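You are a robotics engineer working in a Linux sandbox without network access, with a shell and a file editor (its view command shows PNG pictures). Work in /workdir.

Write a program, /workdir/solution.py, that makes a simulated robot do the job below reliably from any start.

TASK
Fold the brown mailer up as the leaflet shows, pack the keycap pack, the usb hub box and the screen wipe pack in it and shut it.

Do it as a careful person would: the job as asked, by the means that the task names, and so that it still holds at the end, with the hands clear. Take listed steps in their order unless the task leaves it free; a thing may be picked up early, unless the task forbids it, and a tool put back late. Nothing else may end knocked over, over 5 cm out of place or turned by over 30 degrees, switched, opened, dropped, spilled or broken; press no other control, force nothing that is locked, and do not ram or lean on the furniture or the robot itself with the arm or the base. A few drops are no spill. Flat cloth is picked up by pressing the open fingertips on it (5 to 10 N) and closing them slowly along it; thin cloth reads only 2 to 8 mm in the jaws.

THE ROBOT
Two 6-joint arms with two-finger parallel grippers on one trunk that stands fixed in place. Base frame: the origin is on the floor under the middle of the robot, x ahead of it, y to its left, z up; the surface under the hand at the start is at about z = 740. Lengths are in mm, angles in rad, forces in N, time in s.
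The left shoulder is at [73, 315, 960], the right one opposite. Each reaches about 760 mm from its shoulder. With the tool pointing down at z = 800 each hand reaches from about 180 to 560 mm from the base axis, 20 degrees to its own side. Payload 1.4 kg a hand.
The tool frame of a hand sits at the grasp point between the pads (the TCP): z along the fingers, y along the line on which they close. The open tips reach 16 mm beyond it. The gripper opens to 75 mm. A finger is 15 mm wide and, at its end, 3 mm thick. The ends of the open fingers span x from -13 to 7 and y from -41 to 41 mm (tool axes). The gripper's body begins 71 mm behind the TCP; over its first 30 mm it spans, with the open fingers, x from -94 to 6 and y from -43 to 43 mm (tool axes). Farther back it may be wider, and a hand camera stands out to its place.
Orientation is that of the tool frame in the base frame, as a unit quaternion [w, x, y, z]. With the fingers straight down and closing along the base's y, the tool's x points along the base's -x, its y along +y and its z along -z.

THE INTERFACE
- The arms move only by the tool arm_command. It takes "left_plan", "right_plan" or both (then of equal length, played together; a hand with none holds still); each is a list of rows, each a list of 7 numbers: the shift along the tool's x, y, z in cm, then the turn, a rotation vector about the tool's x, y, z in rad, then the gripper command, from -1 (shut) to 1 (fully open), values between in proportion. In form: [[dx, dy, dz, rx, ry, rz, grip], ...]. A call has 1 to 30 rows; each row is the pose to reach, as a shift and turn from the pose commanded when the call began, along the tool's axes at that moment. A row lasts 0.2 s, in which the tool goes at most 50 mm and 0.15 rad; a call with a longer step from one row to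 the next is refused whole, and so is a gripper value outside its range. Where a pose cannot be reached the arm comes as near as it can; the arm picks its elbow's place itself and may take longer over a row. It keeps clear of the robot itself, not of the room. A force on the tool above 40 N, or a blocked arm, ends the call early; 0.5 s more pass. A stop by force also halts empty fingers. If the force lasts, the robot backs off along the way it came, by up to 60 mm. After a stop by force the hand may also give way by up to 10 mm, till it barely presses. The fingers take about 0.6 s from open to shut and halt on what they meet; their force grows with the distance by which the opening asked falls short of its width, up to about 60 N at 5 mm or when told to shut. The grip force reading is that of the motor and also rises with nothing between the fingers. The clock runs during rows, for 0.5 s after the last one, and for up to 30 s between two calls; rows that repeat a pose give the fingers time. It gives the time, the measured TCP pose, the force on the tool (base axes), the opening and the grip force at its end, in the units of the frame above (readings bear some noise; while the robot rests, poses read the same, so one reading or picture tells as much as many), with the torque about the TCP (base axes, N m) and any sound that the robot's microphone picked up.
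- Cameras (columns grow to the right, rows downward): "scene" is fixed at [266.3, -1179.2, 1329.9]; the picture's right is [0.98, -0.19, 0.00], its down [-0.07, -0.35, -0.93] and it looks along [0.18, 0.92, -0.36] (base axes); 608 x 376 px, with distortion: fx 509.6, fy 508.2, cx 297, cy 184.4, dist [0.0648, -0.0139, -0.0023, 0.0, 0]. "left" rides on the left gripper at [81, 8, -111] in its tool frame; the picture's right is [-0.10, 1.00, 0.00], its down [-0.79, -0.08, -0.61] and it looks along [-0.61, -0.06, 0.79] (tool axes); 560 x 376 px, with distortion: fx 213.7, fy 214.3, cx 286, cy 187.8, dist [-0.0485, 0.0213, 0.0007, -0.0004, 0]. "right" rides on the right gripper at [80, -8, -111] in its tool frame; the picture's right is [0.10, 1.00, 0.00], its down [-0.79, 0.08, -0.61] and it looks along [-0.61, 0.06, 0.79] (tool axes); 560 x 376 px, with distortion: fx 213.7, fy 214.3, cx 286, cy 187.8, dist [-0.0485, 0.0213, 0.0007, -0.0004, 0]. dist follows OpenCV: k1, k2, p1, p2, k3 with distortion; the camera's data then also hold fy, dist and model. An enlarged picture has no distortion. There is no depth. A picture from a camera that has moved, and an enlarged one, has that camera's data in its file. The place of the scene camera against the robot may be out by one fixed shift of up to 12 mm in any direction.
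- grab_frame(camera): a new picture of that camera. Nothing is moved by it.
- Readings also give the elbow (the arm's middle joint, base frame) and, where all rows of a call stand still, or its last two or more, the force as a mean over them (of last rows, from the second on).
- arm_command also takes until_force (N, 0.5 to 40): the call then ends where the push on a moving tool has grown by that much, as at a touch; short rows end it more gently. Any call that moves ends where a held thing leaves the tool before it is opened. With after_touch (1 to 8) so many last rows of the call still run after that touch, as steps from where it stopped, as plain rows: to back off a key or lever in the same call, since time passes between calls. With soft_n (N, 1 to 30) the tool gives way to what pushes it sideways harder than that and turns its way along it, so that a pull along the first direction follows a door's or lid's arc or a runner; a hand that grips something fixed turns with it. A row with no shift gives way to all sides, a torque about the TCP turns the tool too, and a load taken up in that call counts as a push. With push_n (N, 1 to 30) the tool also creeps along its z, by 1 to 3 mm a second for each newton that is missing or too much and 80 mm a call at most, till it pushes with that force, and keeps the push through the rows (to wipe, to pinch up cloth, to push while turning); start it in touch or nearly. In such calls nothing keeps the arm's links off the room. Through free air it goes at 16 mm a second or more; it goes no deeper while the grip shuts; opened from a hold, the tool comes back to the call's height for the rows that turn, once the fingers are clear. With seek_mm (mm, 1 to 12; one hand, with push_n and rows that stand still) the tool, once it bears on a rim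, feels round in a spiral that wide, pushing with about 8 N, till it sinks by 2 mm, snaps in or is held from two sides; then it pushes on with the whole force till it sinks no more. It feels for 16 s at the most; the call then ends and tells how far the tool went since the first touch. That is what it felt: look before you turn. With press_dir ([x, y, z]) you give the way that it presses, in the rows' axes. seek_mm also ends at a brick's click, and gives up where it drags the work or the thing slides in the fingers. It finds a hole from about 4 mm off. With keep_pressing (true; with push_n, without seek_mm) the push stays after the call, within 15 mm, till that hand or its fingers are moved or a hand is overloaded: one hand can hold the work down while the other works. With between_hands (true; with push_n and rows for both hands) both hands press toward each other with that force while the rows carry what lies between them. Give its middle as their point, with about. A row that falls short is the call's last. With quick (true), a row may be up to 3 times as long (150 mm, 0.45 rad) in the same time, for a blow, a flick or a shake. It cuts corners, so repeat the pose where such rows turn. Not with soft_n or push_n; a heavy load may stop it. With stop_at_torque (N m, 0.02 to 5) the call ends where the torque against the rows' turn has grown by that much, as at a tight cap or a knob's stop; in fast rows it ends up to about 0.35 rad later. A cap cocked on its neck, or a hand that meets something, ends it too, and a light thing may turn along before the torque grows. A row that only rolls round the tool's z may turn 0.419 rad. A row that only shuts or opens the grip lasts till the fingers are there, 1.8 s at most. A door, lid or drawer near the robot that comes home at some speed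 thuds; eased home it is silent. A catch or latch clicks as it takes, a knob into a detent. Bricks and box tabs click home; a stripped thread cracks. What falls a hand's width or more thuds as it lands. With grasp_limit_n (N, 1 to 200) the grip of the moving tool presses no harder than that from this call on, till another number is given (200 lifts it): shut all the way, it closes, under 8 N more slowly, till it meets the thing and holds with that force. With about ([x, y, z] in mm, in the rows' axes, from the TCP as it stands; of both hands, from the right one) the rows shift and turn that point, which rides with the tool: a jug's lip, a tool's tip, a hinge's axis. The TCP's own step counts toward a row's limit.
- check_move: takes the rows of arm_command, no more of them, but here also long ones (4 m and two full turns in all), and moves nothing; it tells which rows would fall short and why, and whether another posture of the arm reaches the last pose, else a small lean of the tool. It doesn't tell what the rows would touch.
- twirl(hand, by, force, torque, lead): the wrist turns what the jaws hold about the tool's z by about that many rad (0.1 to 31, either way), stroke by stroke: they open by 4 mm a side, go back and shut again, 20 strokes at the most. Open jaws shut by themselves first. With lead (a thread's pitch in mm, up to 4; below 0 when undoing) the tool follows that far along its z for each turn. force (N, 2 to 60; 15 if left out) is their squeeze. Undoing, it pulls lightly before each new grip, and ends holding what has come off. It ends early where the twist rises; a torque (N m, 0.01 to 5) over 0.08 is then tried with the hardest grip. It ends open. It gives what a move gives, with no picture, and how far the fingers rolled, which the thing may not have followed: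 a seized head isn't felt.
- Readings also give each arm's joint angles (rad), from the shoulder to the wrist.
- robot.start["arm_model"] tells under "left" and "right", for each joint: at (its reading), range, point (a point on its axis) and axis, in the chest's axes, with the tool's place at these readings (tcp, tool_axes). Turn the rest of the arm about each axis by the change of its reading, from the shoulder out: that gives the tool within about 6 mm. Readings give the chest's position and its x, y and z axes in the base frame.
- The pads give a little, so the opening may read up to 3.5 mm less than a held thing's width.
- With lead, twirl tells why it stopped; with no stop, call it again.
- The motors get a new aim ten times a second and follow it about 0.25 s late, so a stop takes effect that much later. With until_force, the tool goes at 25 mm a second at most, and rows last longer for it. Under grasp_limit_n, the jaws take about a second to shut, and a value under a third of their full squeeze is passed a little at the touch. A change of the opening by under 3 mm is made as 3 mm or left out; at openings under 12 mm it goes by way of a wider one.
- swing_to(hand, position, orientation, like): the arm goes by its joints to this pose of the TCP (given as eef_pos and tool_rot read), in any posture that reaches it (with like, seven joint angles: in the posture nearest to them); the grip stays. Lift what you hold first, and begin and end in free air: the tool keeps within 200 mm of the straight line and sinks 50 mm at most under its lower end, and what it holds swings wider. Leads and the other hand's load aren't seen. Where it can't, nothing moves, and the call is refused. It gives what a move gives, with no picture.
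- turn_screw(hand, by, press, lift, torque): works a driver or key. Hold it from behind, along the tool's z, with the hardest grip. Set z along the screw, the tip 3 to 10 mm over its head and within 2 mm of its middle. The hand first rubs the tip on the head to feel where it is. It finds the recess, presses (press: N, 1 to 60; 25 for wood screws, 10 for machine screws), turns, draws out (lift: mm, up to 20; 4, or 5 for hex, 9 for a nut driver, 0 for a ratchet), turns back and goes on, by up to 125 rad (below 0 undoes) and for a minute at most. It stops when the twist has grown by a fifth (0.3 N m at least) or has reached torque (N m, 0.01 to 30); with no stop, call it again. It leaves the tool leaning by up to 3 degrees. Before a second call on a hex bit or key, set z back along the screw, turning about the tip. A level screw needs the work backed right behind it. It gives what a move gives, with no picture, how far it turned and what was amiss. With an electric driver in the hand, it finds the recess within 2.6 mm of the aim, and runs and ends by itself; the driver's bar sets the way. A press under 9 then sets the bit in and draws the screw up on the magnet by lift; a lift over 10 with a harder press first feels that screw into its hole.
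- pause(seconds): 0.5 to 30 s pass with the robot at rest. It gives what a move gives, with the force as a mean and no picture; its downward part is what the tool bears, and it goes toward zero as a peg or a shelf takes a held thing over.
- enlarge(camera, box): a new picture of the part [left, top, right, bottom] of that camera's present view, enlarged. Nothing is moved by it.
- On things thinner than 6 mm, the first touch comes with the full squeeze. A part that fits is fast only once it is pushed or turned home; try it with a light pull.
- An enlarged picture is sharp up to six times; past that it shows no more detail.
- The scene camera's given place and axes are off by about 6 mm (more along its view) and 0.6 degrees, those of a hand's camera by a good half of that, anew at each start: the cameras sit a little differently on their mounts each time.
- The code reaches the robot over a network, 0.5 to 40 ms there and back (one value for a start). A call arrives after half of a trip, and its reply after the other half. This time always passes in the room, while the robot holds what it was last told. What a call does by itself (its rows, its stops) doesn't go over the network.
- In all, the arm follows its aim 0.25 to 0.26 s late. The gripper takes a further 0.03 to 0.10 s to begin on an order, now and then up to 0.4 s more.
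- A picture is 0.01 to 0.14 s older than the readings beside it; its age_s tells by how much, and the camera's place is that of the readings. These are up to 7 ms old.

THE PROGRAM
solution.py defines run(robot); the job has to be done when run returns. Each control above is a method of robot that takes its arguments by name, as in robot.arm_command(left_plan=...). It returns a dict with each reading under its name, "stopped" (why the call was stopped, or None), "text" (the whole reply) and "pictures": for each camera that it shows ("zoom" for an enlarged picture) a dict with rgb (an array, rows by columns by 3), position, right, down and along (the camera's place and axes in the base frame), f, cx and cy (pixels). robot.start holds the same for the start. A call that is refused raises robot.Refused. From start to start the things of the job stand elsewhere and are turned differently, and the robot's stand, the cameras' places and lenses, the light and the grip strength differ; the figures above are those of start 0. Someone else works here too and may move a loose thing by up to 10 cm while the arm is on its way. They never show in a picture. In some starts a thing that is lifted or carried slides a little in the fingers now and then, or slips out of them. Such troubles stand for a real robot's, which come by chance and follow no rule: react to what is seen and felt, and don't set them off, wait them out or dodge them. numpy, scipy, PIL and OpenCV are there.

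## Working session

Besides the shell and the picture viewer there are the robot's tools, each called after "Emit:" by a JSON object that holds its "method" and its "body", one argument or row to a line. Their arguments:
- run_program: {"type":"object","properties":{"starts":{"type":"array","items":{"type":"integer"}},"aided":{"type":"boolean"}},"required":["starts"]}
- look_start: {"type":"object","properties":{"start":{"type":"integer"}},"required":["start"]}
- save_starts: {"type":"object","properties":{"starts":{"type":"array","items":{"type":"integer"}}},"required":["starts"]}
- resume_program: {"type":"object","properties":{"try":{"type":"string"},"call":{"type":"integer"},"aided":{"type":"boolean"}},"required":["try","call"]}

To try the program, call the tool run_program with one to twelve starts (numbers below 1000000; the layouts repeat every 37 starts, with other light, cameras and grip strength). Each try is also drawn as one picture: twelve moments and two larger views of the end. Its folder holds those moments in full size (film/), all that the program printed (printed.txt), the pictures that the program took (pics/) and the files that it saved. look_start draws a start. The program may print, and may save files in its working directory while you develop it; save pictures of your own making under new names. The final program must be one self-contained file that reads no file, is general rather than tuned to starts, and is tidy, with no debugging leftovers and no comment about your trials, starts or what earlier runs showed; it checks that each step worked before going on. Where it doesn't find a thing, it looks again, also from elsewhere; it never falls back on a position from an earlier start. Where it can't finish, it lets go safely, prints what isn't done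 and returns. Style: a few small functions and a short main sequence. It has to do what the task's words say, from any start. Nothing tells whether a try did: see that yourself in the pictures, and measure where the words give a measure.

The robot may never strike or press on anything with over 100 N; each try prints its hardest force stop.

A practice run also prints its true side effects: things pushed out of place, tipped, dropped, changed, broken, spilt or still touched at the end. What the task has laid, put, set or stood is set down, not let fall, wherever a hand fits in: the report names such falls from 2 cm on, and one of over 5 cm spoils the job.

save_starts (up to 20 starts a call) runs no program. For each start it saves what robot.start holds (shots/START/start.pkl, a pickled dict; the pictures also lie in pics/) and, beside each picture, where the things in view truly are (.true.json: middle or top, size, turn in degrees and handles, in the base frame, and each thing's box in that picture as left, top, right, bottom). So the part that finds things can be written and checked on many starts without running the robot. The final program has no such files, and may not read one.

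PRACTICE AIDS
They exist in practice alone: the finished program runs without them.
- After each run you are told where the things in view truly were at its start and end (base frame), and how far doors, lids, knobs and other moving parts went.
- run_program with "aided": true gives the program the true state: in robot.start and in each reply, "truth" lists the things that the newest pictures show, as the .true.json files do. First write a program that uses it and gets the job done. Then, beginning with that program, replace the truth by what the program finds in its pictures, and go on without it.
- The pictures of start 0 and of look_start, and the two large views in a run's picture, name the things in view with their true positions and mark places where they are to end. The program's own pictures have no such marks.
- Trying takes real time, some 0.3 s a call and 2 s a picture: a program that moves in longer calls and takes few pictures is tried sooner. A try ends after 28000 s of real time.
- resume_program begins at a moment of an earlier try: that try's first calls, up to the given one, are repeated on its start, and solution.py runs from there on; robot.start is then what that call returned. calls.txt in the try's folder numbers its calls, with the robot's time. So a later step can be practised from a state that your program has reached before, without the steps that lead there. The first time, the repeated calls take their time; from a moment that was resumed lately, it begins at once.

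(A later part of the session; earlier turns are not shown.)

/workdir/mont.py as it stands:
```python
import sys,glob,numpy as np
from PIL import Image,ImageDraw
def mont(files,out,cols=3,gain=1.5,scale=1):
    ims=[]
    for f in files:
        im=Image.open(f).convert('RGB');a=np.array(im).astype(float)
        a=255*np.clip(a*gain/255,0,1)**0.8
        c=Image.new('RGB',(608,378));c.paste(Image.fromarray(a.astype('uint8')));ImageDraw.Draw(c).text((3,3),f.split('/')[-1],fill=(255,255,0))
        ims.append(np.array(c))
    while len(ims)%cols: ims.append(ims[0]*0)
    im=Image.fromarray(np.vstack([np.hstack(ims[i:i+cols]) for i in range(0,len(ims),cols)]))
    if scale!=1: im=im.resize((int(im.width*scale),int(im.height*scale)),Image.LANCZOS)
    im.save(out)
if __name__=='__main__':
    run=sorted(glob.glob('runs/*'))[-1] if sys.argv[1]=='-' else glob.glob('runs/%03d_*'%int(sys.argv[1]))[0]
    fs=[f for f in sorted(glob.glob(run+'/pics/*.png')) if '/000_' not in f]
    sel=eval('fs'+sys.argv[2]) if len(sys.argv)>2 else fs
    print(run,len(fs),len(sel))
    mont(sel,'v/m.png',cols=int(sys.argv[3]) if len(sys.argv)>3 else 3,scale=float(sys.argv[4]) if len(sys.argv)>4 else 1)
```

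```bash
cd /workdir && python3 -c "
import mont
a=['runs/118_start7426/pics/%s.png'%n for n in '118_left 131_left 141_left 156_right 163_left 165_right 167_left 177_left 190_right'.split()]
mont.mont(a,'v/m7426.png',3)
b=['runs/118_start7428/pics/%s.png'%n for n in '115_left 127_left 137_left 151_left 161_left 163_right 175_left 188_left 201_left'.split()]
mont.mont(b,'v/m7428.png',3)
"; for s in 7426 7428; do echo == $s; grep -n "grab_frame\|swing" runs/118_start$s/calls.txt | awk '{print $1,$2,$4}' | sed -n 17,48p | tr '\n' ';'; echo; ls runs/118_start$s/pics | grep -c png; grep -c grab_frame runs/118_start$s/calls.txt; done; sed -n 1100,1150p solution.py
```

```text
== 7426
45:45 53.4 grab_frame;48:48 56.5 grab_frame;61:61 75.6 grab_frame;63:63 77.1 grab_frame;70:70 85.6 grab_frame;81:81 118.2 grab_frame;92:92 152.8 grab_frame;96:96 159.2 grab_frame;98:98 160.7 grab_frame;107:107 178.8 grab_frame;109:109 180.4 grab_frame;116:116 189.1 grab_frame;128:128 227.5 grab_frame;130:130 229.3 swing_to;132:132 230.7 swing_to;135:135 234.4 grab_frame;137:137 236.0 grab_frame;139:139 237.8 grab_frame;141:141 239.3 grab_frame;148:148 248.0 grab_frame;159:159 285.3 grab_frame;166:166 294.1 grab_frame;175:175 328.4 grab_frame;179:179 335.0 grab_frame;181:181 336.5 grab_frame;188:188 344.8 grab_frame;199:199 382.5 grab_frame;203:203 388.7 grab_frame;213:213 401.7 grab_frame;246:246 470.7 grab_frame;249:249 475.4 grab_frame;259:259 487.2 grab_frame;
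91
88
== 7428
45:45 53.5 grab_frame;48:48 56.7 grab_frame;63:63 79.2 grab_frame;66:66 82.2 grab_frame;76:76 100.3 grab_frame;79:79 103.3 grab_frame;82:82 106.5 grab_frame;95:95 126.6 grab_frame;97:97 128.2 grab_frame;105:105 142.4 grab_frame;107:107 144.0 grab_frame;114:114 152.8 grab_frame;125:125 185.7 grab_frame;127:127 187.4 swing_to;130:130 195.3 swing_to;133:133 198.8 grab_frame;135:135 200.4 grab_frame;137:137 202.2 grab_frame;139:139 203.7 grab_frame;146:146 212.4 grab_frame;157:157 244.8 grab_frame;168:168 279.9 grab_frame;172:172 286.3 grab_frame;174:174 287.9 grab_frame;182:182 302.4 grab_frame;184:184 303.9 grab_frame;191:191 312.9 grab_frame;202:202 350.6 grab_frame;209:209 359.6 grab_frame;218:218 394.6 grab_frame;222:222 401.2 grab_frame;224:224 402.8 grab_frame;
106
103
        overfold(hand, "back", lambda top: fold_back(hand, top), 82, 149, 153)


def at_front(hand, angle, inward, onward, out, overlap):
    """The open fingers astride the front wall's edge, the near one `overlap` behind it."""
    lean = np.interp(angle, (100, 140), (-10, -18))
    slope, (du, dz) = max(lean, angle - 90), arc_push(angle, inward, onward)
    point = folded("front", (-119 - out, 42, 0), angle) - overlap * np.array([sin(slope), 0, cos(slope)])
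    return hand.at(point, (90, np.interp(angle, (20, 90), (25, 38)), lean), 36, (-du, 0, dz), -1)


def tip_up(hand):
    """Lifts the blank by its upright lid while the front wall is held flat, which bends that wall's crease."""
    def on_wing(rise, pull=0.0):
        return hand.at((113 * cos(rise) - 48, 96, 120 + 113 * sin(rise)), (90, 45, 0), 0, (0, 0, pull))
    push_back(hand, 80)
    hand.go(*[on_wing(9)] * 4, *[on_wing(rise, 3) for rise in range(12, 65, 4)], step=9)
    hand.job.wait(8)
    hand.go(on_wing(45, 2), on_wing(35, 1), on_wing(25))
    hand.go(*[at_back(hand, angle, bend, 0, out).but(hand.job.mailer.axes @ (-8, 0, 38))
              for angle, bend, out in ((80, .5, 0), (65, 0, 0), (60, 0, 5), (60, 0, 45))])
    hand.job.mailer.folds.update(front=20, back=42)


def fold_front(hand, top):
    """Folds the front wall to this angle, lets the crease set and eases it back."""
    def at_wall(angle, inward=1, onward=1.0, out=0):
        return at_front(hand, angle, inward * np.interp(angle, (20, 60, 100), (7, 2, 0)),
                        onward * np.interp(angle, (20, 125, 150), (4, 3.5, 7)), out, min(12, 62 * sin(rest) - 3))
    rest = hand.job.mailer.folds["front"]
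    hand.travel(at_front(hand, rest, 0, 0, 16, 0).but((0, 0, 15)))
    hand.go(at_wall(rest, 0, 0, 10), at_wall(rest, 0, 0), at_wall(rest, 1, 0), at_wall(rest, 1, .25), step=5)
    hand.go(*[at_wall(angle) for angle in np.linspace(rest + 10, top, 12)], step=4)
    hand.job.wait(DWELL)
    hand.go(*[at_wall(angle, 0, .25) for angle in np.linspace(top, .6 * top, 6)],
            at_wall(.48 * top, 0, 0, 2), at_wall(.5 * top, 0, 0, 35), step=6)


def stand_front(job):
    """Folds the front wall till it stays upright."""
    hand, folds = job.hand(RIGHT), job.mailer.folds
    place_mailer(job, np.array([max(365, job.table_edge + 100), 0, 0]))
    if folds["front"] < 12:
        with hand.holding((-71, 15, 6), (90, 22, -7), (0, 0, -22)):
            tip_up(hand.other)
        hand.look("front", "back")
    if folds["front"] < 12:
        raise Trouble("the front wall did not come off the table")
    with hand.other.holding((22, 25, 6), (75, 30, 22), (-5, 0, -22)):
        overfold(hand, "front", lambda top: fold_front(hand, top), 79, 141, 144)
```

View /workdir/v/m7426.png

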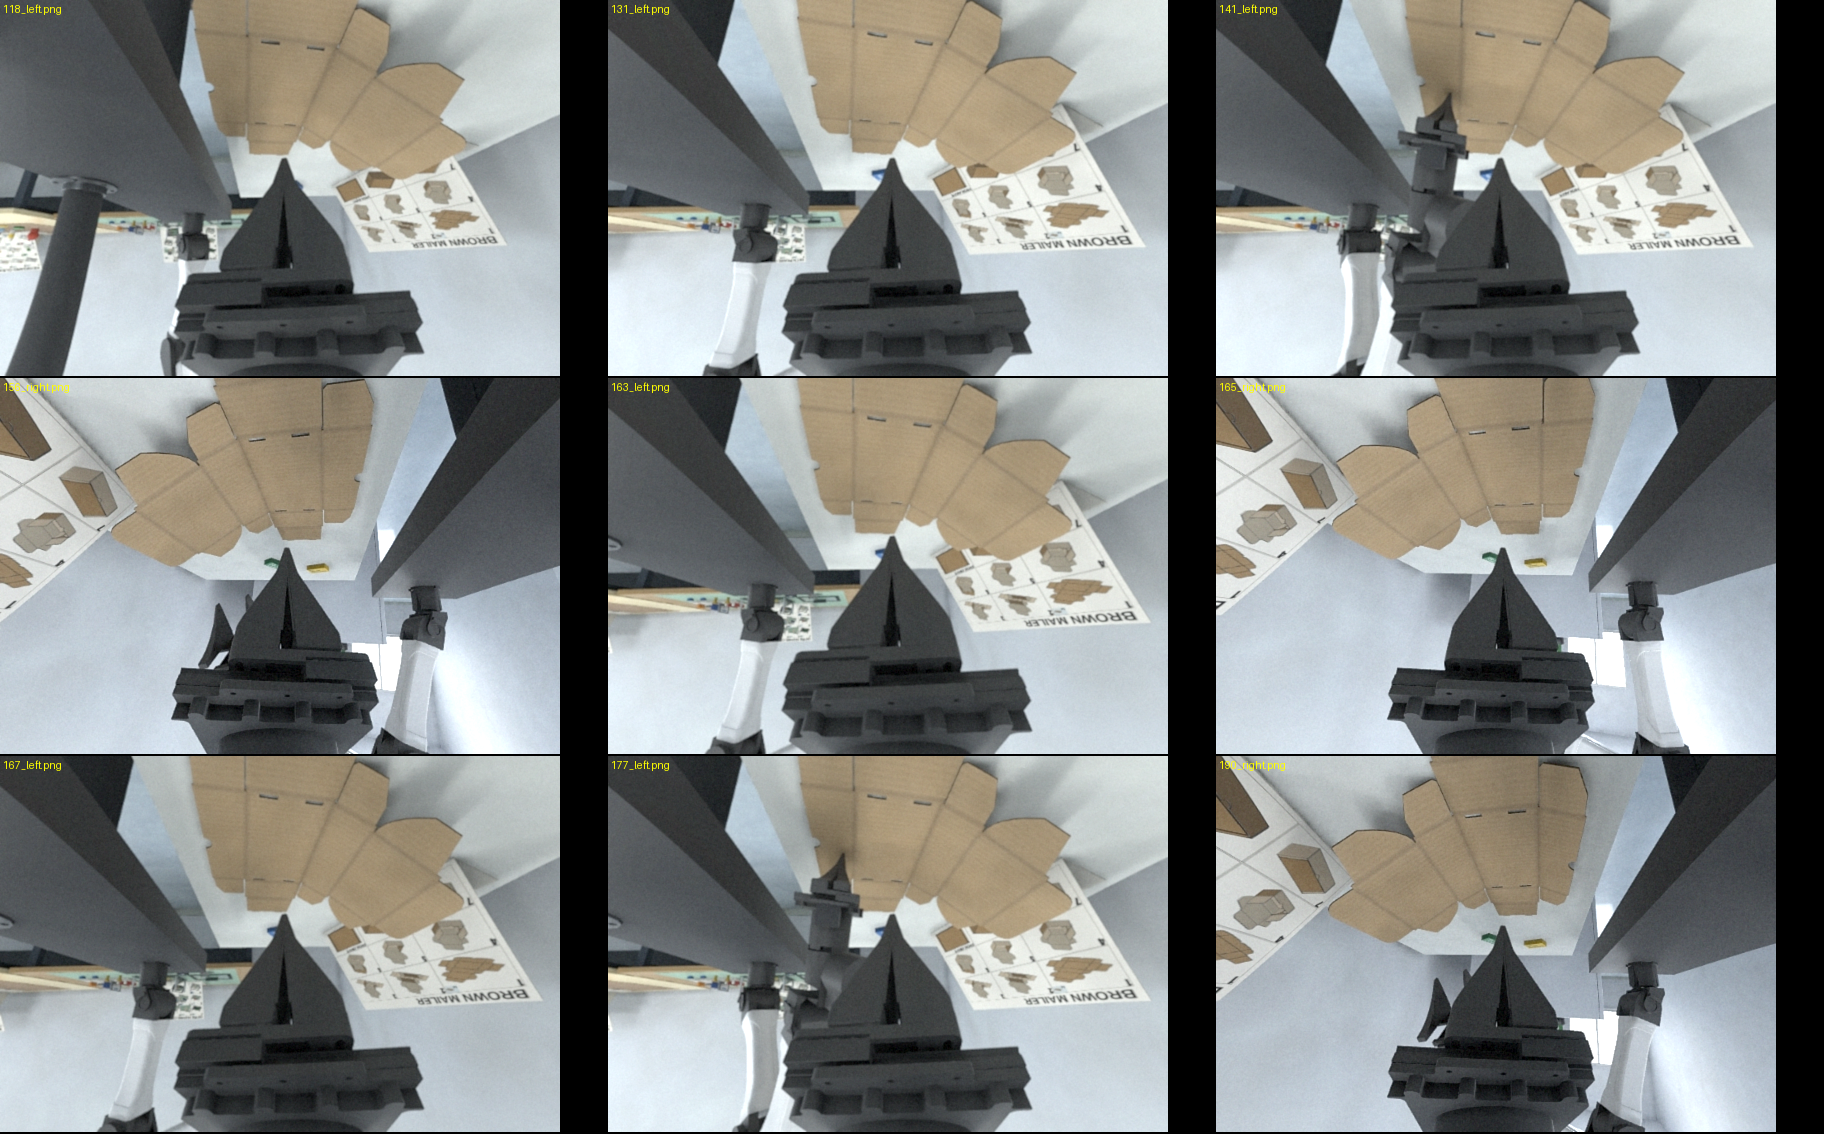

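View /workdir/v/m7428.png

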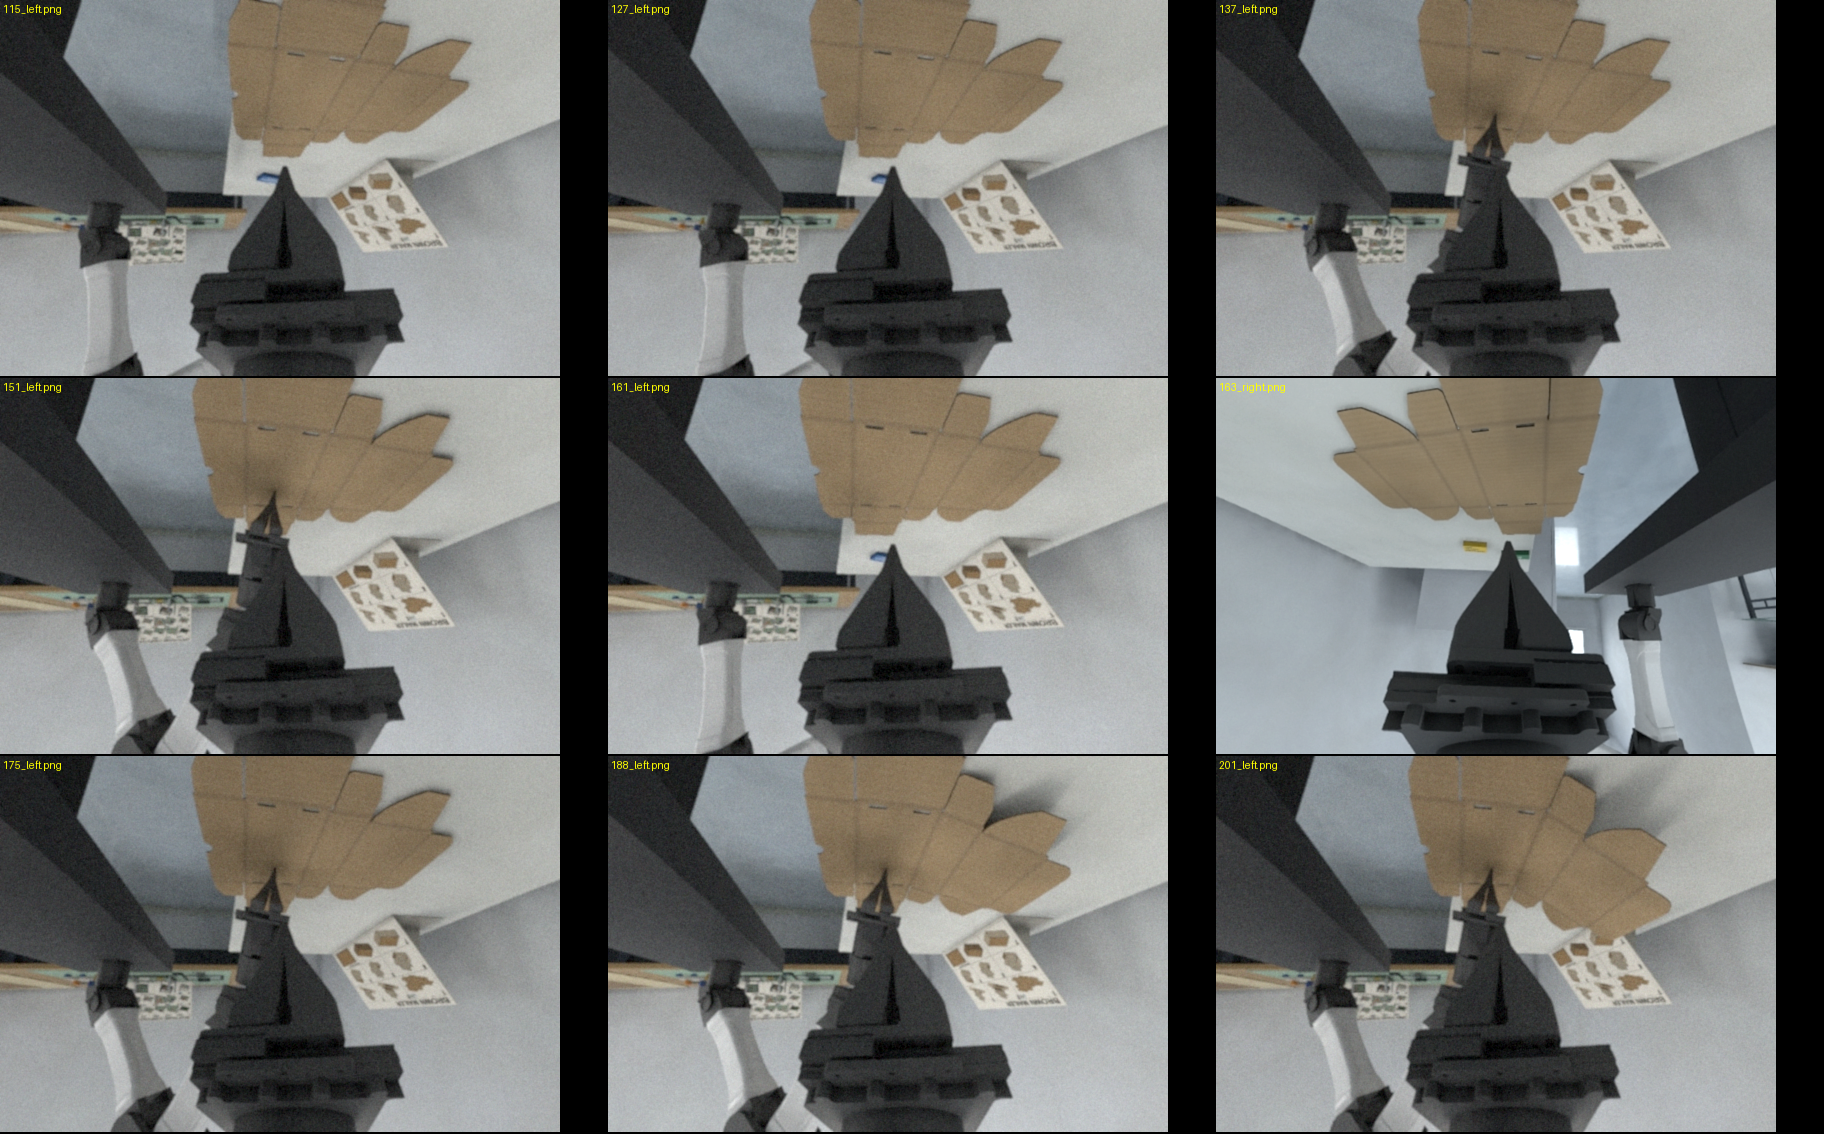

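```bash
cd /workdir && for d in runs/118_*; do cmp solution.py $d/solution.py || echo DIFF $d; done; python3 -m py_compile solution.py && echo compiles; sed -n 1,22p solution.py; grep -nE "open\(|pickle|\.save|imwrite|imread|np\.load|truth|environ|print\(|sleep" solution.py
```

```text
compiles
"""Folds a roll-end mailer, packs three things in it and shuts it.

Places on the mailer are given in its own frame: u from the middle of its base toward the lid, v to the side, z up (mm).
Angles of creases and of the tool are in degrees. The joints are soft, so a push is made by commanding them past the
touch. Mostly one hand holds the mailer while the other works; `steps` at the end lists the job.
"""
import copy
import re
from contextlib import contextmanager, suppress
from itertools import product

import cv2
import numpy as np
from scipy.ndimage import map_coordinates
from scipy.optimize import least_squares
from scipy.spatial.transform import Rotation

TABLE = 740.0
CARD = 3.0
LEFT, RIGHT = 1, -1


1521:        print("The mailer is folded, packed and shut.")
1523:        print(f"Stopped, as {trouble}. Not done:", ", ".join(dict.fromkeys(name for name, *_ in undone)))
```

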